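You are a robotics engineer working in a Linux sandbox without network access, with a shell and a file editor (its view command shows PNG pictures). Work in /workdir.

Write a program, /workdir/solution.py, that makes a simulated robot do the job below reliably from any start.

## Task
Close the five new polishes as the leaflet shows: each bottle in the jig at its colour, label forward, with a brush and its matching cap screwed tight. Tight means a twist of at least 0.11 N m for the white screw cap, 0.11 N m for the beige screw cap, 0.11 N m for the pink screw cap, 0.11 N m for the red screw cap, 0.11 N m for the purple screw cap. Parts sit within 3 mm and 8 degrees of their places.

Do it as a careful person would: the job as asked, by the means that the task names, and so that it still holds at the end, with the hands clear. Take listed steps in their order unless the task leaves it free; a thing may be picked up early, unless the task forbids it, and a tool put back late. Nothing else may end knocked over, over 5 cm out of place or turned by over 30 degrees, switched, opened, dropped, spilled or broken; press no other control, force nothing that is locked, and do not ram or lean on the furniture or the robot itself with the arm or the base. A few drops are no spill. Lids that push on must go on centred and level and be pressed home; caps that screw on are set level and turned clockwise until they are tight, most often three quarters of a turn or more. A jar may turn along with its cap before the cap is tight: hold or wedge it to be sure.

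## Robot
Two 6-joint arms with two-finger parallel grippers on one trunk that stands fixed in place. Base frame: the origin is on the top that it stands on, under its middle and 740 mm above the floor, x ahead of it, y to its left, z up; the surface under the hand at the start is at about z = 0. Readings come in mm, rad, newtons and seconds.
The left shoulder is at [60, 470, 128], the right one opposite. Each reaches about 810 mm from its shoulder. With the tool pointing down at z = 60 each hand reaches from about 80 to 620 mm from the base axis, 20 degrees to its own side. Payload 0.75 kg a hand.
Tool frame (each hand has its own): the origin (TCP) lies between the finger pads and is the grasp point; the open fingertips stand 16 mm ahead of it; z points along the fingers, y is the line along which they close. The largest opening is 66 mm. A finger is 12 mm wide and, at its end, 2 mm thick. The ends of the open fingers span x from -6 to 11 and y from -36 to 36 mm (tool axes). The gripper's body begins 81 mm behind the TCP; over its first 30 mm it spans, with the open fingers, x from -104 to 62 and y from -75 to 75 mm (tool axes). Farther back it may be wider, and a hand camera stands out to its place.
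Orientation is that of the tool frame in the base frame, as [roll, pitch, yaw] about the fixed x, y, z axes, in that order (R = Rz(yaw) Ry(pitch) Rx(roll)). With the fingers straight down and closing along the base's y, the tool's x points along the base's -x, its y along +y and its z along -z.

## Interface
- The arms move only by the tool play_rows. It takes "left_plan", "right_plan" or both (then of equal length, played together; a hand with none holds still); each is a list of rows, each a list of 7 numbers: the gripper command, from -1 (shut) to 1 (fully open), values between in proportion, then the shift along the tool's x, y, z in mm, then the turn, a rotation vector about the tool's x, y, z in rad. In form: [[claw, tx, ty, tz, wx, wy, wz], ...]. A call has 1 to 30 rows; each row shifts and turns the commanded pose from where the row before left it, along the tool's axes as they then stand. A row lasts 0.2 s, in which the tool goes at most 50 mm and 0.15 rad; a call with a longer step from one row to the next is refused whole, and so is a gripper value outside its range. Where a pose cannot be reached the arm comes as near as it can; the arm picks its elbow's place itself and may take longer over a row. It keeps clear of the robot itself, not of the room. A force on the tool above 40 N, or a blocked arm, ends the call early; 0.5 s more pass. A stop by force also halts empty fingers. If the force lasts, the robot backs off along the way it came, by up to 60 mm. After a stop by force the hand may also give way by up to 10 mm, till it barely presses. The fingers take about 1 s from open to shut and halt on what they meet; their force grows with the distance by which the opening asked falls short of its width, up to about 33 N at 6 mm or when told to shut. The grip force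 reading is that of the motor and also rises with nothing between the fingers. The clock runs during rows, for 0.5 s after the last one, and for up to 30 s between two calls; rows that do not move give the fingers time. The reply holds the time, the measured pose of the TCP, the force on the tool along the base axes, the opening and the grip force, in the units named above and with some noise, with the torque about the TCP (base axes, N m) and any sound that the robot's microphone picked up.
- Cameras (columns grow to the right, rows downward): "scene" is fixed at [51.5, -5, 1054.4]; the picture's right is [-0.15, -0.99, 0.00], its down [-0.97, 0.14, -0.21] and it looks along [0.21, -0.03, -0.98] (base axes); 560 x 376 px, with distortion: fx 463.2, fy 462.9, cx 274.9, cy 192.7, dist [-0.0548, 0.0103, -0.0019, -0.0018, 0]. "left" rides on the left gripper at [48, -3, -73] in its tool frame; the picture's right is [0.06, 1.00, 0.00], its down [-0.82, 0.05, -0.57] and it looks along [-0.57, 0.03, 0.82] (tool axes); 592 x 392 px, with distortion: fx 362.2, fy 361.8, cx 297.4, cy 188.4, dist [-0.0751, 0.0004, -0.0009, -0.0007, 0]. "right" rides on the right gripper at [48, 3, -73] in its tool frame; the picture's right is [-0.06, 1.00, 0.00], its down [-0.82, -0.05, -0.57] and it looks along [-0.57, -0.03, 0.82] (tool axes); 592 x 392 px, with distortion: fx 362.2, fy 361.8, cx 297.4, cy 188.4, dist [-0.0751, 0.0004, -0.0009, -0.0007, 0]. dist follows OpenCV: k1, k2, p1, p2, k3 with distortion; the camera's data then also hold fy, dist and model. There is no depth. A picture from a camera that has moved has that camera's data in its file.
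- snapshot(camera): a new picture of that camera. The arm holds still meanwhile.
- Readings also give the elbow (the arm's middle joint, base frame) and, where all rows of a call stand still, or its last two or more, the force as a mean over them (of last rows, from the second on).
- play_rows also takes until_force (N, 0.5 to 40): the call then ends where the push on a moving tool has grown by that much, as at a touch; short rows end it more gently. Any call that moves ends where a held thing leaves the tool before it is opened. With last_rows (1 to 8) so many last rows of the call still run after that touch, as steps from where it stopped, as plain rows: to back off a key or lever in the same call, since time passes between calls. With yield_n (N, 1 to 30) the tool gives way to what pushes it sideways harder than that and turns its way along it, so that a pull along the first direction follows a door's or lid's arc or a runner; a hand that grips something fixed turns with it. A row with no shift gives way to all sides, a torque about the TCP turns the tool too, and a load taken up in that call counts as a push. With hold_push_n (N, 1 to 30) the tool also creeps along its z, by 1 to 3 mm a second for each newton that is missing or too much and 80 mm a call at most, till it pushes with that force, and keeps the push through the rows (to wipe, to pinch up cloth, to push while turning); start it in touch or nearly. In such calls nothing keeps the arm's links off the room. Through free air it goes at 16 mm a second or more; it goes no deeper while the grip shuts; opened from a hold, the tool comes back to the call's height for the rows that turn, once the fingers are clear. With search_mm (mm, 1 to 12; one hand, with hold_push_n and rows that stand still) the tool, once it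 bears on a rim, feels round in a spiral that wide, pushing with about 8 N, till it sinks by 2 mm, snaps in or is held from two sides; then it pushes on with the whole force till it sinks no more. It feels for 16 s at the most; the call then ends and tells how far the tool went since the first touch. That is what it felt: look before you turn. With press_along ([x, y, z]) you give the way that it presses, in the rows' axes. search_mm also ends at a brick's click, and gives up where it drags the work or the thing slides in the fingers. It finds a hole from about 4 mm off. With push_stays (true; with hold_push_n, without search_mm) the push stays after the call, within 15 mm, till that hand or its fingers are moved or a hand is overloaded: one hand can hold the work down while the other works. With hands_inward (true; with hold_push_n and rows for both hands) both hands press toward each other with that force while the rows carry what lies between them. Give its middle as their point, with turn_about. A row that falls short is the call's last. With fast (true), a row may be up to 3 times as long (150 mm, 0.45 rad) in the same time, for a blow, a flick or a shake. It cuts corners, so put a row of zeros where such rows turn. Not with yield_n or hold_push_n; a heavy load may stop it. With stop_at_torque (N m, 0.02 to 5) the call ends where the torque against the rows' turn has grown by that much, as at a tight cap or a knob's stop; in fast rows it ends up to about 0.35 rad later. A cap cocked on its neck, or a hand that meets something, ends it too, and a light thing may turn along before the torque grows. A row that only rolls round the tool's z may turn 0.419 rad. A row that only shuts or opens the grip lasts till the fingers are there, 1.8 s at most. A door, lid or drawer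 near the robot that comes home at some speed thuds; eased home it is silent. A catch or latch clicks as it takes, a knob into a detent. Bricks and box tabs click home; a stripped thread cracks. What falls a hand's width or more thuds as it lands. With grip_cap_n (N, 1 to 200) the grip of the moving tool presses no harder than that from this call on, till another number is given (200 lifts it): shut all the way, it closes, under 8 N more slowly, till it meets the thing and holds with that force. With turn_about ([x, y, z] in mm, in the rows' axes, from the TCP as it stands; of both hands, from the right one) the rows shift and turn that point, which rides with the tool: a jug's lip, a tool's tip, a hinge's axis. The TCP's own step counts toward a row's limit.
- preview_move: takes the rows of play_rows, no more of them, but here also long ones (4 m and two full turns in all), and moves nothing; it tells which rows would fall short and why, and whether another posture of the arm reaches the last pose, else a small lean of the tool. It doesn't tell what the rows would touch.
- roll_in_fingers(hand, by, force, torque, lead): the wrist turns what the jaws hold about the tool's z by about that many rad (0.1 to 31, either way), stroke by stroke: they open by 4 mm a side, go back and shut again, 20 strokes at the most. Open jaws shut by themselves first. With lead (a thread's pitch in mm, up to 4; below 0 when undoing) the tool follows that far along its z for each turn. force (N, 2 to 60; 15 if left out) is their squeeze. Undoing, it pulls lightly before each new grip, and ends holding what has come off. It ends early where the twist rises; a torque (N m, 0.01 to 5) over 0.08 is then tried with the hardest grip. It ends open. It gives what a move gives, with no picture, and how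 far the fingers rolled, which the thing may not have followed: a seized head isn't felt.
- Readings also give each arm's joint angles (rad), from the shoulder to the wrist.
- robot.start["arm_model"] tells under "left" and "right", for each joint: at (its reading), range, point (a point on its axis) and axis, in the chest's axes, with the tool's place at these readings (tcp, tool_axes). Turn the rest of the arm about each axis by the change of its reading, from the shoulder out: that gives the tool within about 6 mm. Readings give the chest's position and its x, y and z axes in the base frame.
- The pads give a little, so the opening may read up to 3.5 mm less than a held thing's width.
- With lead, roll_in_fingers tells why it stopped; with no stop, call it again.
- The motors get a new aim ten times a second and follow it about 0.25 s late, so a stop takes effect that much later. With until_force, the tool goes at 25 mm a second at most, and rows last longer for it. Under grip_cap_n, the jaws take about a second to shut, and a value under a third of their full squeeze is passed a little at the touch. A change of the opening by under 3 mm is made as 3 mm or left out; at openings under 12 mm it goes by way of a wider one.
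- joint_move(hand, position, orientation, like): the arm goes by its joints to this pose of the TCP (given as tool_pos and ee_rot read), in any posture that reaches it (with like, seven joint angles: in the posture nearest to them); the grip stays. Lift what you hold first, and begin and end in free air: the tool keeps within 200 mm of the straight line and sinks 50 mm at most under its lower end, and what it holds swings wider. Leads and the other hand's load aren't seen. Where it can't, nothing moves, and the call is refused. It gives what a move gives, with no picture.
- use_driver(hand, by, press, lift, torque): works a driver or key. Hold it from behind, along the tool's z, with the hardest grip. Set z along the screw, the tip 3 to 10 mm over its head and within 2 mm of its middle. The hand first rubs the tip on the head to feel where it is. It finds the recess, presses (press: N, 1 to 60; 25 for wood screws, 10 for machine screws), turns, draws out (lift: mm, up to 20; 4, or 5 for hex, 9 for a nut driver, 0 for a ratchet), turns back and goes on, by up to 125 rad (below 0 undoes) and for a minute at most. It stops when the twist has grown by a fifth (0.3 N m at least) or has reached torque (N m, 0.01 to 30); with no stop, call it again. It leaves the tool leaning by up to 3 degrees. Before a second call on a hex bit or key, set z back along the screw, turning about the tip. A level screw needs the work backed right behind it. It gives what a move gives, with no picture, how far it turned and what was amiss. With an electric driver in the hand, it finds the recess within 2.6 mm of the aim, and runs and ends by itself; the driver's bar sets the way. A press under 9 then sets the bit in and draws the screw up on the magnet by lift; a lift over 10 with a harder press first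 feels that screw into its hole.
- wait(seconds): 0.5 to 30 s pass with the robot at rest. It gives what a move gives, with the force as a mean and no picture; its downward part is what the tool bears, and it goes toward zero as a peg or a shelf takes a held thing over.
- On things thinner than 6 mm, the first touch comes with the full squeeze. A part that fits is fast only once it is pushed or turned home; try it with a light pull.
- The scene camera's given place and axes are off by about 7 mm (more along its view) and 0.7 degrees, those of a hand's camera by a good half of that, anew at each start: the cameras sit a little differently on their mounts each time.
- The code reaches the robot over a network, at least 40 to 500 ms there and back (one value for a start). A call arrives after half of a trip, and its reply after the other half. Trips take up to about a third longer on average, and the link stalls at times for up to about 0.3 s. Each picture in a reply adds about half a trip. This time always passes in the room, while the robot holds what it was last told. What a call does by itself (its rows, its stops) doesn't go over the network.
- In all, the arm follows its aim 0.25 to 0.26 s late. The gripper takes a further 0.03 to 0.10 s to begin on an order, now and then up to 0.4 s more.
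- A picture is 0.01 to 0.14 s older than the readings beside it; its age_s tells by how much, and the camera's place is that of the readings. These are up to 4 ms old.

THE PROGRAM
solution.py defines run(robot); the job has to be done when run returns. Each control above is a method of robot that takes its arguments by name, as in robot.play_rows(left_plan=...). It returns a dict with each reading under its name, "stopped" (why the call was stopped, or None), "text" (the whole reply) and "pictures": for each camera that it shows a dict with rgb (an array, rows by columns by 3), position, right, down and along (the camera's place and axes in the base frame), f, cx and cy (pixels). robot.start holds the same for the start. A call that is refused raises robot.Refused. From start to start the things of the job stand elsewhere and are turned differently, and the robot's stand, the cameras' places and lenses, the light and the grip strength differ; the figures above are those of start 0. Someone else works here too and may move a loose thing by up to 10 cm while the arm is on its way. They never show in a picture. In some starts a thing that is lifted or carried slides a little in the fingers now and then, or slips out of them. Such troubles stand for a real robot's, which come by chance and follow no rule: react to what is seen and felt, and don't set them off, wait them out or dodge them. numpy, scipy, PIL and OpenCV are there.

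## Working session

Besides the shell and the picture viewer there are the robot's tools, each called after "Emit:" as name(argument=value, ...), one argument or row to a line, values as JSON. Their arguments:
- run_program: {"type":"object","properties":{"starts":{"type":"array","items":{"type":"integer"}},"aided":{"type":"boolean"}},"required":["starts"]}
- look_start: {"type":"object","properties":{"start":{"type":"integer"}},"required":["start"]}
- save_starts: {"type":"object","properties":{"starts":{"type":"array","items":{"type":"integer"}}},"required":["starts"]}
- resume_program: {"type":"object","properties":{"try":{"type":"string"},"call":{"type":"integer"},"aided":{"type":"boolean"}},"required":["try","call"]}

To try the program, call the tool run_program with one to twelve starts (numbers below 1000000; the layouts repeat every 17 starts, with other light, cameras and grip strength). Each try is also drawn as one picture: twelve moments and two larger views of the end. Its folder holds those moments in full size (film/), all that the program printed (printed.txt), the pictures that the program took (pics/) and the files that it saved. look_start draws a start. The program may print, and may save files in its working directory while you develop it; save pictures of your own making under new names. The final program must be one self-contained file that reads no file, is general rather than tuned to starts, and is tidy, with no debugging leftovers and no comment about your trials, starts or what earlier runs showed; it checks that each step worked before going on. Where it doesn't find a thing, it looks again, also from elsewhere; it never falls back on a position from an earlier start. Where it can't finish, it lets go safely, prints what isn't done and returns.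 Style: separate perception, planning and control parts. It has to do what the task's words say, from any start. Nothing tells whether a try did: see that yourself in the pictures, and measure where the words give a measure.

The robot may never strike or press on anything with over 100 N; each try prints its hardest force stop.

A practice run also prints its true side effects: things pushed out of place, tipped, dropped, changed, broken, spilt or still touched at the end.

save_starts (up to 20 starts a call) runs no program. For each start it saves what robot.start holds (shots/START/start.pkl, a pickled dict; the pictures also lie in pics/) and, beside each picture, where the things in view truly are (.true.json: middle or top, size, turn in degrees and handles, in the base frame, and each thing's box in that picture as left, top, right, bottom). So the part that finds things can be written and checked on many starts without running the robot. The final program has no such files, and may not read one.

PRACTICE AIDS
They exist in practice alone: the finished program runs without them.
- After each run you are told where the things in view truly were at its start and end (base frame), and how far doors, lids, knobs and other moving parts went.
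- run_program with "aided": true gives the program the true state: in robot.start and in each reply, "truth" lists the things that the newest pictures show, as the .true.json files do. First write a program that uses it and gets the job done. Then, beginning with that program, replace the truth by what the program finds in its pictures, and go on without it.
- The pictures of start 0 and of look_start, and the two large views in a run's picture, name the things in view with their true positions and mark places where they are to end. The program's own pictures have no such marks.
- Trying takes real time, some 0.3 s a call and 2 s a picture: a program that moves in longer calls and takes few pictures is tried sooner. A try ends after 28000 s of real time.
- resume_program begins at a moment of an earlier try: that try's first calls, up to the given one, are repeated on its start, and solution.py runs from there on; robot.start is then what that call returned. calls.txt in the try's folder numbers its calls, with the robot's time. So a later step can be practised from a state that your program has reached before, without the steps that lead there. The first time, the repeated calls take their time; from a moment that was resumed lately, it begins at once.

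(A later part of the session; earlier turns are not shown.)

```bash
cd /workdir/dev; cat src/c_vision.py; cat src/devlog.py 2>/dev/null || cat devlog.py
```

```text
# ======================================================================================================================
# Perception: pictures and edges
# ======================================================================================================================

# For each of COLOURS: the range of its hue in degrees, that of its strength, and its least brightness.
PALETTE = (((-95, -35), (0.022, 0.11), -0.9), ((-65, -15), (0.11, 0.5), -1.4), ((12, 29), (0.15, 0.62), -1.6),
           ((-10, 12), (0.2, 3.0), -3.0), ((29, 65), (0.12, 1.2), -3.0))


def camera_pose(picture):
    left, _, right = np.linalg.svd(np.column_stack([picture["right"], picture["down"], picture["along"]]))
    return make_pose(left @ right, picture["position"])


class View:
    """A picture of a hand camera, and the ways to measure in it."""

    DIRECTIONS, LAB_UNIT = 8, 0.01

    def __init__(self, picture, model, opening):
        self.picture, self.model, self.opening = picture, model, opening
        self.q = backward(model.hand, camera_pose(picture) @ inverse(model.mount))
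        self.lab = np.round(cv2.cvtColor(self.rgb, cv2.COLOR_RGB2Lab) / self.LAB_UNIT).astype(np.int16)
        self.update()
        self.colours = self.name_colours(self.tint())

    @property
    def rgb(self):
        return cv2.GaussianBlur(self.picture["rgb"].astype(np.float32) / 255, (0, 0), 0.6)

    def update(self):
        """Take the camera's place from the arm's latest calibration, and mask the fingers."""
        self.tool, self.pose = self.model.tool(self.q), self.model.camera(self.q)
        covered = np.zeros(self.lab.shape[:2], np.uint8)
        for side in (-1, 1):
            sections = self.project(apply(self.tool, finger_points(self.opening, side)[:-2].reshape(-1, 3)))
            for pair in zip(sections.reshape(-1, 4, 2), sections.reshape(-1, 4, 2)[1:]):
                cv2.fillConvexPoly(covered, cv2.convexHull(np.vstack(pair).astype(np.int32)), 1)
        dark = (self.lab[..., 0] < 0.5 * np.percentile(self.lab[..., 0], 85)).astype(np.uint8)
        self.free = 1 - cv2.dilate(dark & cv2.dilate(covered, np.ones((17, 17))) | cv2.erode(covered, np.ones((21, 21))),
                                   np.ones((5, 5)))

    def tint(self):
        """Each pixel's red and blue against its green, and its brightness: logarithms, zero for the bare table."""
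        rgb = self.rgb
        red, green, blue = np.moveaxis(np.log(cv2.GaussianBlur(rgb, (0, 0), 1.2) + 0.02), -1, 0)
        tint = np.stack([red - green, blue - green, green], -1)
        bright = (self.free > 0) & (rgb.max(2) < 0.97) & (green > np.percentile(green, 85) - 0.35)
        if bright.sum() > 1000:
            self.model.table_tints.append(np.median(tint[bright], 0))
        return tint - np.median(self.model.table_tints or [np.zeros(3)], 0).astype(np.float32)

    def name_colours(self, tint):
        """For each pixel, the index of its colour among COLOURS, BLACK in small dark spots, or -1."""
        strength = np.hypot(tint[..., 0], tint[..., 1])
        hue = np.degrees(np.arctan2(tint[..., 1], tint[..., 0]))
        colours = np.full(hue.shape, -1, np.int8)
        for index, (hues, strengths, darkest) in enumerate(PALETTE):
            colours[(hue > hues[0]) & (hue <= hues[1]) & (strength > strengths[0]) & (strength <= strengths[1])
                    & (tint[..., 2] > darkest) & (self.free > 0)] = index
        darker = cv2.morphologyEx(tint[..., 2], cv2.MORPH_BLACKHAT, np.ones((15, 15)))
        self.dark = (darker > 0.55) & (strength < 0.25) & (self.free > 0)
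        return colours

    @property
    def eye(self):
        return self.pose[:3, 3]

    def hide(self, hull):
        """Leave a region of the picture out of further measurements."""
        cv2.polylines(cv2.fillConvexPoly(self.free, hull, 0), [hull], True, 0, 7)

    def project(self, points):
        picture = self.picture
        local = (points - self.eye) @ self.pose[:3, :3]
        depth = np.maximum(local[..., Z], 1)
        x, y = (np.clip(local[..., i] / depth, -1.5, 1.5) for i in (X, Y))
        k1, k2, p1, p2, k3 = picture["dist"]
        r = np.minimum(x * x + y * y, 2)
        radial = 1 + r * (k1 + r * (k2 + r * k3))
        return np.stack([picture["f"] * (x * radial + 2 * p1 * x * y + p2 * (r + 2 * x * x)) + picture["cx"],
                         picture["fy"] * (y * radial + p1 * (r + 2 * y * y) + 2 * p2 * x * y) + picture["cy"]], -1)

    def on_level(self, pixels, z):
        """Where the rays of these pixels meet the height z."""
        picture = self.picture
        matrix = np.array([[picture["f"], 0, picture["cx"]], [0, picture["fy"], picture["cy"]], [0, 0, 1]])
        flat = cv2.undistortPoints(np.reshape(pixels, (-1, 1, 2)).astype(float), matrix, np.array(picture["dist"], float))
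        rays = np.c_[flat[:, 0], np.ones(len(flat))] @ self.pose[:3, :3].T
        return self.eye + rays * ((z - self.pose[Z, 3]) / np.minimum(rays[:, Z], -0.05))[:, None]

    def scale(self, points):
        """Pixels for each mm at these points."""
        return self.picture["f"] / np.maximum((points - self.eye) @ self.pose[:3, Z], 1)

    @staticmethod
    def sample(image, pixels, mode=cv2.INTER_LINEAR):
        rows = pixels.reshape(len(pixels), -1, 2).astype(np.float32)
        return cv2.remap(image, rows, None, mode).reshape(pixels.shape[:-1] + image.shape[2:])

    def shows(self, points):
        """Which points lie in the picture, clear of the fingers."""
        return self.sample(self.free, self.project(points), cv2.INTER_NEAREST) > 0

    def colour_at(self, points):
        return self.sample(self.colours + 1, self.project(points), cv2.INTER_NEAREST) - 1

    def nearest_edges(self, points, tangents, spread):
        """For edge samples: their pixels and normals, the way to the edges near them, their weight, and which show."""
        pixels = self.project(points)
        along = unit(self.project(points + 0.1 * tangents) - pixels)
        across = along[:, ::-1] * [-1, 1]
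        reach = np.ceil(2.5 * spread + 2)
        steps = np.arange(-reach, reach + 0.01, 0.5)
        lines = (pixels[:, None] + steps[:, None] * across[:, None]).astype(np.float32)
        strips = [lines + (side * along[:, None]).astype(np.float32) for side in (-1.5, 0, 1.5)]
        profile = sum(self.sample(self.lab, strip).astype(np.float32) for strip in strips)
        clear = sum(self.sample(self.free, strip, cv2.INTER_NEAREST) for strip in strips) == 3
        slope = np.sqrt((profile[:, 2:] - profile[:, :-2]) ** 2 @ np.float32([1, 1.7, 1.7])) * self.LAB_UNIT / 3
        before, peak, after = slope[:, :-2], slope[:, 1:-1], slope[:, 2:]
        offsets = steps[2:-2] + 0.25 * (before - after) / np.minimum(before - 2 * peak + after, -1e-6)
        shown = clear[:, len(steps) // 2]
        is_edge = (peak > before) & (peak >= after) & clear[:, :-4] & clear[:, 4:] & shown[:, None]
        weights = is_edge * (peak ** 2 / (peak ** 2 + 2.5 ** 2)) ** 2 * np.exp(-0.5 * np.minimum((offsets / spread) ** 2, 50))
        total = weights.sum(1)
        return pixels, across, (weights * offsets).sum(1) / (total + 1e-9), total / (total + 0.15), shown

    @functools.lru_cache(maxsize=8)
    def edge_map(self, tolerance):
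        """For each edge direction and pixel, how surely (in per cent) such an edge lies near, less the clutter."""
        gx, gy = (cv2.Sobel(self.lab, cv2.CV_32F, *order, scale=self.LAB_UNIT / 8) for order in ((1, 0), (0, 1)))
        tensor = ((gx + 1j * gy) ** 2).sum(2)
        strength = np.abs(tensor) / (np.abs(tensor) + 2.5 ** 2) * cv2.erode(self.free, np.ones((3, 3)))
        angle, maps = np.angle(-tensor), []
        for k in range(self.DIRECTIONS):
            agree = np.maximum(np.cos(angle - 2 * np.pi * k / self.DIRECTIONS), 0) ** 2
            wide = cv2.dilate(cv2.blur(strength * agree, (2, 2)), np.ones((tolerance | 1,) * 2))
            maps.append(cv2.GaussianBlur(wide, (0, 0), tolerance / 3))
        clutter = 0.7 * cv2.GaussianBlur(np.mean(maps, 0), (0, 0), 2 + tolerance)
        return np.array([np.round(100 * (one - clutter)).astype(np.int8) for one in maps])


def edge_scores(views, outline, poses, tolerance, unseen=0.15):
    """How well each pose puts the outline on edges of the pictures: quick and coarse, for searching."""
    total, count = np.zeros(len(poses)), np.zeros(len(poses))
    for view in views:
        index, sample = np.nonzero(facing(outline, apply(inverse(poses), view.eye)[:, 0]))
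        points = apply(poses, outline[:, POINT])[index, sample]
        pixels = view.project(points)
        along = view.project(apply(poses, outline[:, POINT] + outline[:, TANGENT])[index, sample]) - pixels
        direction = np.round(bearing(along) / np.pi * View.DIRECTIONS).astype(int) % View.DIRECTIONS
        u, v = np.round(pixels).astype(int).T
        inside = (u >= 0) & (v >= 0) & (u < view.free.shape[1]) & (v < view.free.shape[0])
        u, v = u * inside, v * inside
        shown = inside & (view.free[v, u] > 0)
        total += np.bincount(index, shown * view.edge_map(tolerance)[direction, v, u] / 100, len(poses))
        count += np.bincount(index, shown, len(poses))
    return total / (count + unseen * len(outline))


def trust(spread, axes=np.eye(3)):
    """Information matrix of a guess, from its spreads along and (in degrees) about the given axes."""
    both = np.kron(np.eye(2), axes)
    return both @ np.diag(1 / np.r_[spread[:3], np.radians(spread[3:])] ** 2) @ both.T


@dataclass
class Fit:
    pose: np.ndarray
    information: np.ndarray     # what the pictures alone tell about the pose
    quality: float              # the share of the visible outline that lies on edges
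    shown: float                # the share of the outline that is in view


def fit_outline(views, outline, guess, prior, spreads=(5, 3, 2, 1.3, 1)):
    """Move a guessed pose until the outline lies on the pictures' edges, looking ever more narrowly (in pixels)."""
    pose = guess
    for spread in np.repeat(spreads, 3):
        information, pull, weights, facing_count = np.zeros((6, 6)), np.zeros(6), [np.zeros(0)], 1e-9
        for view in views:
            samples = outline[facing(outline, apply(inverse(pose), view.eye)[0])]
            if len(samples):
                points = apply(pose, samples[:, POINT])
                pixels, across, way, weight, shown = view.nearest_edges(points, samples[:, TANGENT] @ pose[:3, :3].T, spread)
                slide = np.stack([((view.project(points + 0.05 * e) - pixels) * across).sum(1) / 0.05 for e in np.eye(3)], 1)
                effect = np.c_[slide, np.cross(points - pose[:3, 3], slide)] / (2 * spread)
                information += (effect.T * weight) @ effect
                pull += (effect.T * weight) @ way / (2 * spread)
                weights.append(weight[shown])
                facing_count += len(samples)
        pose = nudge(pose, np.linalg.solve(information + prior, pull - prior @ gap(pose, guess)))
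    weights = np.concatenate(weights)
    return Fit(pose, information, weights.sum() / (len(weights) + 1e-9), len(weights) / facing_count)


import pickle as _pk, time as _tm
_N=[0]; _OUT=open('out.txt','w'); _LOGF=open('log.pkl','wb'); _TRUTH={}
np.set_printoptions(precision=2,suppress=True,linewidth=200,legacy='1.25')
def say(*a): print(f'[{_N[0]-1}]',*a,file=_OUT,flush=True)
def _log(n,k,r):
    r=dict(r); r['pictures']={c:{**p,'rgb':cv2.imencode('.png',p['rgb'])[1]} for c,p in r.get('pictures',{}).items()}
    _pk.dump((n,k,r),_LOGF); _LOGF.flush(); _N[0]+=1
    if 'truth' in r: _TRUTH['last']=r['truth']
class _Spy:
    def __init__(s,r): s.r=r; s.start=r.start; s.Refused=r.Refused; _log('start',{},r.start)
    def __getattr__(s,n):
        f=getattr(s.r,n)
        def g(**k):
            r=f(**k); _log(n,k,r)
            if r.get('stopped') or 'sound' in r.get('text',''): say('   !!',str(r.get('stopped'))[:75],[l for l in r['text'].split('\n') if 'sound' in l])
            return r
        return g
_run=run
def run(robot):
    t=_tm.process_time()
    try: _run(_Spy(robot))
    except Exception:
        import traceback; say(traceback.format_exc()); raise
    finally:
        import resource; say('cpu',_tm.process_time()-t,'MB',resource.getrusage(0).ru_maxrss//1024)
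```

```bash
cd /workdir/dev; cat src/d_things.py
```

```text
# ======================================================================================================================
# Perception: finding the things
# ======================================================================================================================

def blobs(view, mask, z, least, most):
    """Middles, at the height z, of the mask's patches whose area in square mm lies within the bounds."""
    mask = cv2.medianBlur(mask.astype(np.uint8) & view.free, 3)
    _, _, stats, middles = cv2.connectedComponentsWithStats(cv2.morphologyEx(mask, cv2.MORPH_CLOSE, np.ones((5, 5))))
    points = view.on_level(np.nan_to_num(middles), z)[1:]
    area = stats[1:, cv2.CC_STAT_AREA] / view.scale(points) ** 2
    return points[(area > least) & (area < most)]


def colour_scores(views, points, poses, colour):
    """For each pose, the share of these points that show in this colour (one index for all, or one for each)."""
    placed = apply(poses, points)
    agree = sum((view.colour_at(placed) == colour).sum(1) for view in views)
    return agree / (sum(view.shows(placed).sum(1) for view in views) + 0.2 * len(points))


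def row_poses(points, places):
    """Level poses that put two neighbours in a row of places on two of the points."""
    pitch = np.linalg.norm(places[1] - places[0])
    return [shift(*(a + b)[:2] / 2) @ turn(Z, bearing(b - a)) @ shift(*-(p + q)[:2] / 2)
            for a, b in itertools.permutations(points, 2) if abs(np.linalg.norm(b - a) / pitch - 1) < 0.15
            for p, q in zip(places, places[1:])]


def on_table(slide, spin):
    """The prior for a thing that is known to lie flat at its height."""
    return trust([slide, slide, 0.3, 0.1, 0.1, spin])


def find_jig(view, near=None):
    """The jig in one picture, by its row of coloured dots, trusting the camera's place only roughly."""
    guesses = row_poses(blobs(view, view.colours > WHITE, DOTS[0, Z], 30, 300), DOTS) + ([] if near is None else [near])
    if not guesses:
        return None
    dots, colours = np.vstack([circle(3, 0, 4) + dot for dot in DOTS[1:]]), np.repeat(np.arange(1, 5), 4)
    scores = edge_scores([view], JIG[::2], np.array(guesses), 7) + colour_scores([view], dots, np.array(guesses), colours)
    fits = [fit_outline([view], JIG, guesses[i], trust([12, 12, 12, 3, 3, 4]), (7, 5, 3, 2, 1.3, 1))
            for i in np.argsort(-scores)[:3]]
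    fits = [fit for fit in fits if fit.quality > 0.6 and fit.shown > 0.35
            and colour_scores([view], dots, fit.pose[None], colours)[0] > 0.4]
    return max(fits, key=lambda fit: fit.quality * (fit.shown + 1), default=None)


def calibrate(sightings, jig):
    """Set the arms' errors so that all sightings (view, jig in the camera's frame, information) agree; return the jig."""
    models = list({view.model: None for view, _, _ in sightings})
    size = len(ArmModel.SPREAD)
    jitter = np.diag([0.35, 0.35, 0.45, 0.002, 0.002, 0.002]) ** 2
    roots = np.array([np.linalg.cholesky(np.linalg.inv(np.linalg.inv(information + 1e-6 * np.eye(6)) + jitter)).T
                      for _, _, information in sightings])
    q, seen = np.array([view.q for view, _, _ in sightings]), np.array([local for _, local, _ in sightings])

    def level(x):
        return shift(*x[-3:-1]) @ turn(Z, x[-1] / 100)

    def misfits(x):
        cameras = np.zeros_like(seen)
        for i, model in enumerate(models):
            model.set_errors(x[i * size:(i + 1) * size] * ArmModel.SPREAD)
            own = np.array([view.model is model for view, _, _ in sightings])
            cameras[own] = model.camera(q[own])
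        return np.einsum("nij,nj->ni", roots, gap(cameras @ seen, level(x)))

    def residuals(x):
        misfit = misfits(x)
        softened = misfit / (1 + (misfit ** 2).sum(1, keepdims=True) / 25) ** 0.35
        return np.r_[softened.ravel(), x[:-3]]

    start = np.r_[np.concatenate([model.errors / ArmModel.SPREAD for model in models]), jig[:2, 3], 100 * bearing(jig[:3, X])]
    solution = least_squares(residuals, start, max_nfev=30).x
    return level(solution), np.linalg.norm(misfits(solution), axis=1)


def find_leaflet(views):
    """The leaflet, by its cream sheet and its frames; it may stand anywhere ahead and face the robot more or less."""
    sheet = apply(SHEET, np.column_stack(grid(np.linspace(-195, 195, 14), np.linspace(-145, 40, 8), [0])))
    around = np.column_stack(grid(np.linspace(-240, 240, 13), [-15], [0]))
    around = np.vstack([around, apply(SHEET, np.column_stack(grid([-225, 225], np.linspace(-140, 0, 4), [0])))])
    best = shift(450) @ turn(Z, -np.pi / 2)
    for reach, angle, count in ((np.array([180, 300]), 0.7, 15), (np.array([30, 45]), 0.1, 9), (np.array([9, 12]), 0.03, 7)):
        x, y, yaw = grid(*(np.linspace(-r, r, count) for r in (*reach, angle)))
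        poses = shift(x, y) @ best @ turn(Z, yaw)
        placed = apply(poses, np.vstack([sheet, around]))
        cream = sum(view.shows(placed) * ((view.colour_at(placed) == WHITE) - 0.5) for view in views)
        scores = cream @ np.r_[np.ones(len(sheet)), np.full(len(around), -2.0)]
        best = poses[np.argmax(scores)]
    poses = fit_outline(views, LEAFLET, best, on_table(10, 3), (7, 4, 2)).pose @ shift(np.arange(-90, 91, 4))
    fit = fit_outline(views, LEAFLET, poses[np.argmax(edge_scores(views, LEAFLET, poses, 7))], on_table(10, 3), (4, 2))
    return fit.pose if colour_scores(views, sheet, fit.pose[None], WHITE)[0] > 0.4 else None


def find_rack(views):
    """The black rack, by the row of bright brush heads on it."""
    guesses, heads = [], HOLES + [0, 0, 47]
    for view in views:
        spots = cv2.morphologyEx(np.log(view.rgb[..., 1] + 0.02), cv2.MORPH_TOPHAT, np.ones((35, 35))) > 0.55
        guesses += row_poses(blobs(view, spots & (view.colours <= WHITE), heads[0, Z], 50, 300), heads)
    if not guesses:
        return None
    views = sorted(views, key=lambda view: -view.shows(np.array(guesses)[:, :3, 3]).mean())[:8]
    scores = edge_scores(views, RACK[::2], np.array(guesses), 7, unseen=1.0)
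    fits = [fit_outline(views, RACK, guesses[i], on_table(6, 3), (5, 3, 1.5)) for i in np.argsort(-scores)[:3]]
    best = max(fits, key=lambda fit: fit.quality)
    return best.pose if best.quality > 0.4 else None


@dataclass(eq=False)
class Part:
    """A bottle, brush or cap, and what is known of it."""
    kind: Kind
    colour: int
    pose: np.ndarray = None                     # None while it has not been found
    last: np.ndarray = None                     # where it was last seen, while it is missing
    sunk: float = -1.0                          # up to this height it is hidden in what holds it
    oriented: bool = False                      # whether its label's side, or its mouth's end, is known
    views: list = field(default_factory=list)   # close views of it where it is now
    pocket: int = None                          # where it has been set in
    tight: bool = False

    def __str__(self):
        return "brush" if self.kind is BRUSHES else f"{COLOURS[self.colour]} {self.kind.name}"

    @property
    def middle(self):
        return (self.pose @ self.kind.middle)[:3, 3]

    @property
    def outline(self):
        return self.kind.outline[self.kind.outline[:, Z] > self.sunk]


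def silhouette(view, part, pose):
    return cv2.convexHull(view.project(apply(pose, part.outline[::3, POINT])).astype(np.int32))


def cover(view, part, pose):
    """The part's silhouette in pixels that show, the share of them in its colour, and that share just around it."""
    hull, pace = silhouette(view, part, pose), int(np.clip(2 * view.scale(pose[:3, 3]), 2, 10))
    inside, near, far = (np.zeros(view.free.shape, np.uint8) for _ in range(3))
    for mask, width in ((inside, 1), (near, 2 * pace), (far, 5 * pace)):
        cv2.polylines(cv2.fillConvexPoly(mask, hull, 1), [hull], True, 1, width)
    inside, ring, match = (inside & view.free) > 0, (far & ~near & view.free) > 0, view.colours == part.colour
    return inside.sum(), (match & inside).sum() / (inside.sum() + 1), (match & ring).sum() / (ring.sum() + 1)


def likeness(views, part, fit):
    """How much the pictures look like the part at the fitted pose: near 1 for the part itself, under 0.5 for none."""
    if part.kind is BRUSHES:
        return (fit.quality + 0.15) * min(1.0, fit.shown / 0.4)
    area, fill, spill = np.array([cover(view, part, fit.pose) for view in views]).T
    fill, spill = (area @ share / (area.sum() + 1) for share in (fill, spill))
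    return (fit.quality + 0.3 * fill - spill * (part.sunk < 0)) * min(1.0, fill / 0.25, fit.shown / 0.4)


def best_views(views, point, count):
    """The sharpest few views that show the neighbourhood of a point."""
    around = point + circle(14, 0, 8)
    worth = [view.shows(around).mean() ** 3 * view.scale(point) for view in views]
    return [views[i] for i in np.argsort(worth)[::-1][:count] if worth[i] > 0.1]


def fit_about(views, part, pose, height, prior, spreads):
    """Fit a part, the prior applying to the point at this height on its axis."""
    centred = part.outline - np.r_[0, 0, height, np.zeros(10)]
    fit = fit_outline(views, centred, pose @ shift(z=height), prior, spreads)
    fit.pose = fit.pose @ shift(z=-height)
    return fit


def is_upright(pose):
    return abs(pose[Z, Z]) > 0.95


def refit(views, part, pose, slide=3.0, tilt=0.2):
    """A resting part's pose near the given one, and its likeness. One that lies does not roll."""
    kind = part.kind
    spins = [tilt, tilt, 8 if kind.square else 0.2] if is_upright(pose) else [8, 0.3 if kind.square else 5, 0.2]
    prior = trust([slide] * 3 + spins, pose[:3, :3])
    prior[Z, Z] += 1 / 1.5 ** 2
    fit = fit_about(views, part, pose, (max(part.sunk, 0) + kind.height) / 2, prior, (3, 2, 1.3, 1))
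    return fit.pose, likeness(views, part, fit)


def rest_poses(kind, point):
    """For each way in which a part may rest on the table or a board, its poses with the middle about above the point."""
    for (tilt, height), level in itertools.product(kind.rests, (0.0, BOARD_TOP)):
        span = 2 * np.pi if tilt else np.pi / 2 if kind.square else 0.1
        x, y, yaw = grid(np.arange(-9, 10, 3), np.arange(-9, 10, 3), np.arange(0, span, np.pi / 12))
        middles = shift(point[X] + x, point[Y] + y, level + height) @ turn(Z, yaw) @ turn(Y, np.radians(tilt))
        yield middles @ inverse(kind.middle)


def fit_part(views, part, point):
    """The best pose for a part that rests near the point, and its likeness."""
    views = best_views(views, point, 4)
    if not views:
        return None, 0.0
    guesses = []
    for poses in rest_poses(part.kind, point):
        colouring = colour_scores(views, part.kind.core, poses, part.colour)
        keep = np.argsort(-colouring)[:max(49, len(poses) // 4)]
        scores = edge_scores(views, part.outline[::3], poses[keep], 3) + 0.3 * colouring[keep]
        guesses.append((scores.max(), poses[keep[np.argmax(scores)]]))
    guesses.sort(key=lambda guess: -guess[0])
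    return max((refit(views, part, pose) for _, pose in guesses[:4]), key=lambda found: found[1])


def colour_spots(views, colour):
    """Places where patches of this colour and of a part's size show."""
    points = [point for view in views for point in blobs(view, view.colours == colour, 20.0, 170, 2600)]
    spots = []
    for point in points:
        if all(np.linalg.norm(point - spot) > 14 for spot in spots):
            spots.append(np.median([other for other in points if np.linalg.norm(other - point) < 14], 0))
    return spots


def fit_held(view, part, hold):
    """The pose in the tool frame of a part that was held like this, its likeness, and whether it has slid."""
    height = part.kind.pinches[0][0]
    prior = trust([1.0, 0.5, 1.0, 0.3, 0.7, 0.3], view.tool[:3, :3])
    pinch = hold @ shift(z=height)
    x, z, pitch = grid(np.arange(-6, 6.1, 1.0), np.arange(-6, 10.1, 1.0), np.radians(np.arange(-30, 30.1, 2.5)))
    slid = view.tool @ shift(x + pinch[X, 3], pinch[Y, 3], z + pinch[Z, 3]) @ turn(Y, pitch) @ make_pose(hold[:3, :3], [0, 0, 0])
    slid = slid @ shift(z=-height)
    scores = edge_scores([view], part.outline[::4], slid, 3)
    kept, *others = (fit_about([view], part, guess, height, prior, (4, 3, 2, 1.3))
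                     for guess in [view.tool @ hold, *slid[np.argsort(-scores)[:3]]])
    best = max(others, key=lambda fit: fit.quality)
    say('     alt',round(kept.quality,2),round(best.quality,2),(gap(inverse(view.tool)@best.pose@shift(z=height),pinch)*[1,1,1,57,57,57])[[0,2,4]])
    fit = best if best.quality > kept.quality + 0.2 else kept
    return inverse(view.tool) @ fit.pose, likeness([view], part, fit), fit is best


def unhidden(eye, points, obstacles):
    """Whether no obstacle lies between the eye and any of the points."""
    rays = points[:, None] + unit(eye - points)[:, None] * np.arange(4, 110, 4)[:, None]
    return all(distance(rays, obstacle).min() > 0 for obstacle in obstacles)


def sharpness(eye, face):
    """Pixels for each mm, about, of a flat face (a pose with z pointing out of it) where it is most foreshortened."""
    way = eye - face[:3, 3]
    return 362 * (way @ face[:3, Z]) / (way ** 2).sum(-1)


def label_evidence(view, face):
    """Above zero where a bottle's face shows a bright label with a dark line of text, below zero where it is blank."""
    def detail(image):
        return cv2.GaussianBlur(image, (0, 0), 1.2) - cv2.GaussianBlur(image, (0, 0), 5)

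    x, y = np.meshgrid(np.arange(-15, 15.1, 0.5), np.arange(16, -18.1, -0.5))
    label = sum(shade * ((np.abs(x) < half_x) & (np.abs(y - row) < half_y)) for shade, half_x, half_y, row in LABEL_PRINT)
    label = detail(cv2.GaussianBlur(label.astype(np.float32), (0, 0), 1))
    pixels = view.project(apply(face, np.c_[x.ravel(), y.ravel(), 0 * x.ravel()])).reshape(*x.shape, 2)
    seen = detail(np.log(view.sample(view.rgb, pixels)[..., 0] + 0.02))
    match = sum(cv2.matchTemplate(seen[top - 6:bottom + 6, left - 4:right + 4], label[top:bottom, left:right],
                                  cv2.TM_CCOEFF_NORMED) for top, bottom, left, right in ((12, 55, 6, 55), (22, 43, 12, 49)))
    return (match.max() / 2 - 0.57) / 0.1


def mouth_evidence(view, face):
    """Above zero where a cap's end shows a dark hole, below zero where it is closed."""
    def light(*radii):
        points = apply(face, np.vstack([circle(radius, 0) for radius in radii]))
        return np.median(np.log(view.sample(view.rgb, view.project(points)).sum(1) + 0.03))

    return (light(8.3, 9) - light(1.5, 3, 4.5) - 0.22) / 0.1


def telling_faces(part):
    """The poses that a part might have for all that its outline tells, each with the face that would then be marked."""
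    if part.kind is BOTTLES:
        return [(pose, pose @ LABEL) for pose in part.pose @ turn(Z, np.arange(4) * np.pi / 2)]
    return [(pose, pose @ turn(X, np.pi)) for pose in (part.pose, part.pose @ shift(z=CAPS.height) @ turn(Y, np.pi))]


def legibility(part, eye, face, obstacles):
    """From 0 to 1, how well the mark on a face can be made out from there."""
    least = 0.4 if part.kind is BOTTLES else 0.25
    share = np.clip((sharpness(eye, face) - least) / 0.3, 0, 1)
    return share if share > 0 and unhidden(eye, apply(face, rectangle(7, 6, 0)), obstacles) else 0.0


def face_evidence(part, views, obstacles):
    """For each telling face, what the views say for (+) or against (-) its bearing the label or the mouth."""
    read = label_evidence if part.kind is BOTTLES else mouth_evidence
    evidence = []
    for _, face in telling_faces(part):
        weights = [(view, legibility(part, view.eye, face, obstacles)) for view in views
                   if view.shows(apply(face, rectangle(12, 11, 0, 5))).all()]
        evidence.append(sum(weight * np.clip(read(view, face), -1.6, 1.6) for view, weight in weights if weight))
    return np.clip(evidence, -2, 3)
```

```bash
cd /workdir/dev; cat src/e_space.py src/f_plan.py
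```

```text
# ======================================================================================================================
# Planning: room to move
# ======================================================================================================================

def spheres(radius, xs, ys, zs):
    return np.column_stack(grid(xs, ys, zs, [radius]))


def finger_points(opening, side, step=5.0):
    """Points along the four long edges of one finger, in the tool frame, section by section."""
    zs = np.r_[np.arange(FINGER[0, 0], -10, -step), np.arange(-10, FINGER[-1, 0] - 1, -2 * step)]
    x0, x1, inner, outer = (np.interp(-zs, -FINGER[:, 0], FINGER[:, i]) for i in range(1, 5))
    return np.stack([np.c_[x, side * (opening / 2 + y), zs] for x in (x0, x1) for y in (inner, outer)], 1)


def hand_spheres(opening):
    """The gripper as spheres (x, y, z, radius) in the tool frame; the bulky parts carry a safety margin."""
    edges = np.vstack([finger_points(opening, side) for side in (-1, 1)])
    fingers = np.vstack([edges.reshape(-1, 3), ((edges[:, :2] + edges[:, 2:]) / 2).reshape(-1, 3)])
    return np.vstack([
        np.c_[fingers, np.clip(-0.06 * fingers[:, Z], 0, 3)],
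        spheres(19, [-19, 13], np.linspace(-62, 62, 7), [-87]),                # rail
        spheres(14, [32, 48], [0], [-78]),                                     # camera
        spheres(16, [-96], [-14, 14], [-104, -118]),                           # box on the back of the hand
        spheres(18, [-74, -50], [-12, 12], [-120]),
        spheres(48, [0], [0], [-140, -170, -200])])                            # wrist


def box(pose, size, centre=(0, 0, 0), rounding=0.0):
    """An obstacle: a box about a centre in the frame pose, its upright edges rounded."""
    return inverse(pose @ shift(*centre)), np.array(size) / 2 - [rounding, rounding, 0], rounding


def column(x, y, radius, height):
    return box(shift(x, y), (2 * radius, 2 * radius, 2 * height), rounding=radius)


def distance(points, obstacle):
    to_box, half, rounding = obstacle
    excess = np.abs(points @ to_box[:3, :3].T + to_box[:3, 3]) - half
    flat = np.hypot(np.maximum(excess[..., X], 0), np.maximum(excess[..., Y], 0))
    flat += np.minimum(np.maximum(excess[..., X], excess[..., Y]), 0) - rounding
    height = excess[..., Z]
    return np.hypot(np.maximum(flat, 0), np.maximum(height, 0)) + np.minimum(np.maximum(flat, height), 0)


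def clearance(model, tools, body, obstacles, enough=20.0):
    """For each tool pose, the least distance of the body's spheres and the forearm from table and obstacles.

    It is negative for a pose that the arm cannot take.
    """
    q = model.joints(tools)
    result = np.full(len(tools), -99.0)
    reached = joint_room(q) > 0
    if reached.any():
        forearm = spheres(42, [0], [0], np.linspace(0, FOREARM - 40, 6))
        points = np.concatenate([apply(tools[reached], body[:, :3]),
                                 apply(model.links(q[reached])[0], forearm[:, :3])], 1)
        radii = np.r_[body[:, 3], forearm[:, 3]]
        room = np.minimum((points[..., Z] - radii).min(1), enough)
        middle = points.mean(0)
        scatter = np.linalg.norm(points - middle, axis=2).max(0) + radii
        for obstacle in obstacles:
            near = distance(middle, obstacle) < scatter + enough
            if near.any():
                room = np.minimum(room, (distance(points[:, near], obstacle) - radii[near]).min(1))
        result[reached] = room
    return result


def line(start, goal, step):
    """Poses after start on the straight way to goal."""
    change = gap(goal, start)
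    count = int(max(1, np.ceil(np.linalg.norm(change[:3]) / step), np.ceil(np.linalg.norm(change[3:]) / 0.1)))
    return np.array([nudge(start, change * (i + 1) / count) for i in range(count)])


def sweep(model, start, goal, step):
    """Poses after start on the way to goal along which every joint turns evenly."""
    a, b = model.joints(start), model.joints(goal)
    if np.isnan(a + b).any():
        return goal[None]
    fine = model.tool(np.linspace(a, b, 21))
    change = gap(fine[1:], fine[:-1])
    pace = np.maximum(np.linalg.norm(change[:, :3], axis=1) / step, np.linalg.norm(change[:, 3:], axis=1) / 0.12)
    return model.tool(np.linspace(a, b, int(np.ceil(20 * pace.max() + 1e-6)) + 1)[1:])


def route(model, start, goal, body, obstacles, step=35.0):
    """A free way between two tool poses, as low and direct as it can be; None if there is none."""
    def lifted(pose, height, inward):
        back = inward * unit((SHOULDER[model.hand] - pose[:3, 3]) * [1, 1, 0])
        return shift(*back[:2], max(0.0, height - pose[Z, 3])) @ pose

    needed = min(10.0, clearance(model, np.array([start, goal]), body, obstacles).min() - 1)
    for inward, height in itertools.product((0, 50, 120), (0, 110, 140, 170, 210, 260)):
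        def way(pace):
            first, second = lifted(start, height, inward), lifted(goal, height, inward)
            legs = [line(start, first, pace), sweep(model, first, second, pace), line(second, goal, pace)]
            ends = [start, first, second]
            return np.concatenate([leg for leg, end in zip(legs, ends) if not np.allclose(leg[-1], end)] or legs[:1])

        if clearance(model, way(10.0), body, obstacles).min() > max(needed, -20):
            return way(step)
    return None


def viewpoints(model, target, headings, leans, ranges, row=-0.12):
    """Tool poses from which the camera sees the target from a distance, a little above the picture's middle."""
    heading, lean, far = grid(headings, leans, ranges)
    seen = apply(model.lens, far[:, None] * unit(np.array([0, row, 1.0])))
    return shift(*target) @ attitude(heading, lean) @ shift(*-seen.T)


# ======================================================================================================================
# Planning: the scene, grips and moves
# ======================================================================================================================

TIP, PAD = FINGER[0, 0], 3.2    # z of the fingertips and x of their middle, in the tool frame
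LEEWAY = 9.0                    # how much wider than a part the fingers open
STANDOFF = 45.0                 # how far above a grip the hand arrives and leaves
BASES = {hand: column(*SHOULDER[hand][:2], 110, 82) for hand in HANDS}
ROBOT = [column(0, 0, 50, 50), column(0, 0, 40, 100), column(0, 0, 21, 1100), *BASES.values(),
         *(column(*SHOULDER[hand][:2], 55, 180) for hand in HANDS)]


class Scene:
    """Where the things are, as far as that is known."""

    def __init__(self):
        self.jig = self.rack = self.leaflet = None
        self.mapped = False
        self.bottles, self.caps = ([Part(kind, colour) for colour in range(5)] for kind in (BOTTLES, CAPS))
        self.brushes = [Part(BRUSHES, WHITE, oriented=True) for _ in range(5)]
        self.no_room = []       # ground that is not bare table

    @property
    def parts(self):
        return self.bottles + self.brushes + self.caps

    def seat(self, kind, pocket):
        """The pose of a part that has been set in its place."""
        return self.jig @ shift(*POCKETS[pocket, :2], kind.seat)

    def furniture(self):
        stand = box(shift(400) @ turn(Z, -np.pi / 2) @ turn(X, np.radians(54)), (700, 340, 200), (0, 170, -100))
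        if self.leaflet is not None:
            stand = box(self.leaflet @ SHEET, (*SHEET_SIZE + [30, 10], 200), (0, 0, -95))
        right_end = -530 if self.rack is None else self.rack[Y, 3] - 355
        things = ROBOT + [stand, box(shift(690, right_end - 200), (1000, 400, 2000)), box(shift(y=805), (2000, 400, 2000))]
        if self.jig is not None:
            things.append(box(self.jig, JIG_SIZE, (0, 0, JIG_SIZE[Z] / 2)))
        if self.rack is not None:
            things.append(box(self.rack, RACK_SIZE, (0, 0, RACK_SIZE[Z] / 2)))
            things.append(box(self.rack, BOARD_SIZE * [1, 1, 2], BOARD_MIDDLE, 10))
        return things

    def bodies(self, *left_out):
        return [box(part.pose, (2 * half, 2 * half, top - foot), (0, 0, (foot + top) / 2), min(half, 4.5 if half == 14 else half))
                for part in self.parts if part.pose is not None and part not in left_out
                for half, foot, top in part.kind.sections]

    def obstacles(self, *left_out):
        """All that a hand must keep clear of; until the parts have been mapped, that is all the space they could fill."""
        unknown = [] if self.mapped else [box(shift(), (1200, 1400, 140))]
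        return self.furniture() + self.bodies(*left_out) + unknown

    def is_open_ground(self, point):
        """Whether a part could lie there: on the table, and not in the robot or behind the leaflet's foot."""
        along, behind, _ = apply(inverse(self.leaflet), point)[0]
        return (-60 < point[X] < 600 and abs(point[Y]) < 620 and not (behind > -8 and abs(along) < 260 + behind / 2)
                and min(distance(point, obstacle) for obstacle in ROBOT) > 0)

    def free_spots(self, part, count=6):
        """Well spread places on the bare table with the most room around them."""
        points = np.column_stack(grid(np.arange(90, 400, 20), np.arange(-380, 381, 20), [2.0]))
        room = np.min([distance(points, obstacle) for obstacle in self.obstacles(part) + self.no_room], 0)
        worth = np.minimum(room, 75) - 0.03 * np.abs(points[:, Y]) - 0.03 * np.abs(points[:, X] - 230)
        spots = []
        for i in np.argsort(-worth):
            if room[i] > 32 and self.is_open_ground(points[i]) and all(np.linalg.norm(points[i] - s) > 90 for s in spots):
                spots.append(points[i])
        return spots[:count]


def held_spheres(kind, hold):
    """A held part as spheres in the tool frame."""
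    rows = [[0, 0, z, half * (1.25 if half == 14 else 1)] for half, foot, top in kind.sections
            for z in np.linspace(foot + 0.7 * half, top - 0.7 * half, 4)]
    return np.c_[apply(hold, np.array(rows)[:, :3]), np.array(rows)[:, 3]]


def grips(kind):
    """Tool poses in a part's frame, and how much each is disliked."""
    side, lean, choice = grid(np.arange(4 if kind.square else 1) * np.pi / 2, np.radians(kind.leans), range(len(kind.pinches)))
    height, depth = np.array(kind.pinches)[choice].T
    blind = np.clip(-lean, 0, 0.4)      # leaning this way, the camera sees little of the part's lower end
    return shift(z=height) @ attitude(side, lean) @ shift(-PAD, 0, depth - TIP), 0.35 * choice + blind * (1 if kind is BRUSHES else 0.1)


def twins(kind, pose):
    """The poses that come to the same; for a part that lies, only those that let the fingers close about level."""
    if kind.square:
        return pose[None]
    if is_upright(pose):
        return pose @ turn(Z, np.arange(0, 6.28, np.pi / 12))
    return pose @ turn(Z, np.add(*grid([0, np.pi], np.radians([0, -12, 12, -24, 24]))))


def ease(model, tools, kind, obstacles):
    """How easily an arm works at these tool poses and on the way down to them: up to 3, or -inf where it cannot."""
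    flat = tools.reshape(-1, 4, 4)
    body = hand_spheres(kind.width + LEEWAY)
    result = np.full(len(flat), -np.inf)
    room = np.min([joint_room(model.joints(shift(z=height) @ flat)) for height in (0, STANDOFF + 10)], 0)
    able = np.flatnonzero((room > 0.07) & (apply(flat, body[-20:, :3])[..., Z].min(1) > 15))
    low = clearance(model, flat[able], body, obstacles, 4)
    able, low = able[low > 0.8], low[low > 0.8]
    above = np.min([clearance(model, shift(z=height) @ flat[able], body, obstacles, 8) for height in (8, 22, STANDOFF)], 0)
    value = np.minimum(low / 3, 1) + above / 8 + np.minimum(room[able] / 0.3, 1)
    lean = np.arccos(np.clip(-flat[able, Z, Z], -1, 1))
    value -= 0.6 * lean + 1.5 * np.maximum(lean - 0.9, 0) + 1.5 * np.abs(flat[able, Z, Y])
    from_base = (distance(apply(flat[able], body[:, :3]), BASES[model.hand]) - body[:, 3]).min(1, initial=18)
    value -= (18 - from_base) / 12
    for mishap in model.mishaps:
        value -= np.exp(-((gap(flat[able], mishap) / [25, 25, 25, 0.3, 0.3, 0.3]) ** 2).sum(1))
    result[able] = np.where(above > 0.8, value, -np.inf)
    return result.reshape(tools.shape[:-2])


@dataclass
class Move:
    """One hand takes a part with this grip (its pose in the part's frame) and sets it at the goal."""
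    model: ArmModel
    part: Part
    grip: np.ndarray
    goal: np.ndarray
    final: bool     # False where the part is only laid down, to be taken anew
    worth: float


class Planner:
    """Finds how a part gets to its goal: in one move or, where no grip suits both ends, by way of the table."""

    def __init__(self, models, scene, part):
        self.models, self.scene, self.part = models, scene, part
        self.grips, self.dislike = grips(part.kind)
        self.obstacles = scene.obstacles(part)
        lowest = apply(part.pose, part.kind.outline[:, POINT])[:, Z].min()
        if BOARD_TOP / 2 < lowest < 1.5 * BOARD_TOP and part.kind is not CAPS and part.sunk < 0:
            self.obstacles.append(column(*part.middle[:2], 45, BOARD_TOP))
        self.taking = {model: self.rate(model, part.pose) for model in models}

    def rate(self, model, pose, among=None):
        """The ease of each grip (columns) on each twin (rows) of a pose; only grips among the given ones are rated."""
        poses = twins(self.part.kind, pose)
        among = np.ones(len(self.grips), bool) if among is None else among
        result = np.full((len(poses), len(self.grips)), -np.inf)
        result[:, among] = ease(model, poses[:, None] @ self.grips[among], self.part.kind, self.obstacles)
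        return result

    def worth(self, first, second):
        first, second = first.max(0), second.max(0)
        return 0.6 * np.minimum(first, second) + 0.2 * (first + second) - self.dislike

    def move(self, goal, final=True):
        """The best single move to the goal, or None."""
        moves = []
        for model, taking in self.taking.items():
            worth = self.worth(taking, self.rate(model, goal, np.isfinite(taking.max(0))))
            best = np.argmax(worth)
            if np.isfinite(worth[best]):
                twin = twins(self.part.kind, self.part.pose)[np.argmax(taking[:, best])]
                moves.append(Move(model, self.part, inverse(self.part.pose) @ twin @ self.grips[best], goal, final, worth[best]))
        return max(moves, key=lambda move: move.worth, default=None)

    def detour(self, goal):
        """The best move to a place on the table from which another leads to the goal, or None."""
        setting = {model: self.rate(model, goal) for model in self.models}
        best, most = None, -np.inf
        for rest in table_rests(self.scene, self.part):
            onward = max(self.worth(self.rate(model, rest, np.isfinite(there.max(0))), there).max()
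                         for model, there in setting.items())
            move = self.move(rest, final=False) if onward > most else None
            if move and min(move.worth, onward) > most:
                best, most = move, min(move.worth, onward)
        return best


def table_rests(scene, part):
    """Poses in which a part may be put down on the bare table."""
    for spot, (tilt, height) in itertools.product(scene.free_spots(part), part.kind.rests[:1 if part.kind.square else 2]):
        for yaw in np.arange(0, 6.28, np.pi / 6) if tilt or part.kind.square else [0.0]:
            yield shift(*spot[:2], height) @ turn(Z, yaw) @ turn(Y, np.radians(tilt)) @ inverse(part.kind.middle)


def screwing_sweep(model, cap, obstacles):
    """An upright tool pose on the cap and the widest turn of the wrist that is free from there; None if none is."""
    q = model.joints(cap @ shift(z=CAPS.height - 5) @ attitude(0.0, 0.0))
    if np.isnan(q).any():
        return None, 0.0
    angles = np.linspace(-2.8, 2.8, 57)
    tools = model.tool(np.c_[np.tile(q[:5], (len(angles), 1)), angles])
    body = hand_spheres(CAPS.width + LEEWAY + 2)
    free = np.min([clearance(model, shift(z=height) @ tools, body, obstacles) for height in (-7, 0, 25)], 0) > 3
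    runs = [list(run) for is_free, run in itertools.groupby(range(len(angles)), lambda i: free[i]) if is_free]
    if not runs:
        return None, 0.0
    run = max(runs, key=len)
    return tools[run[0]], angles[run[-1]] - angles[run[0]]
```

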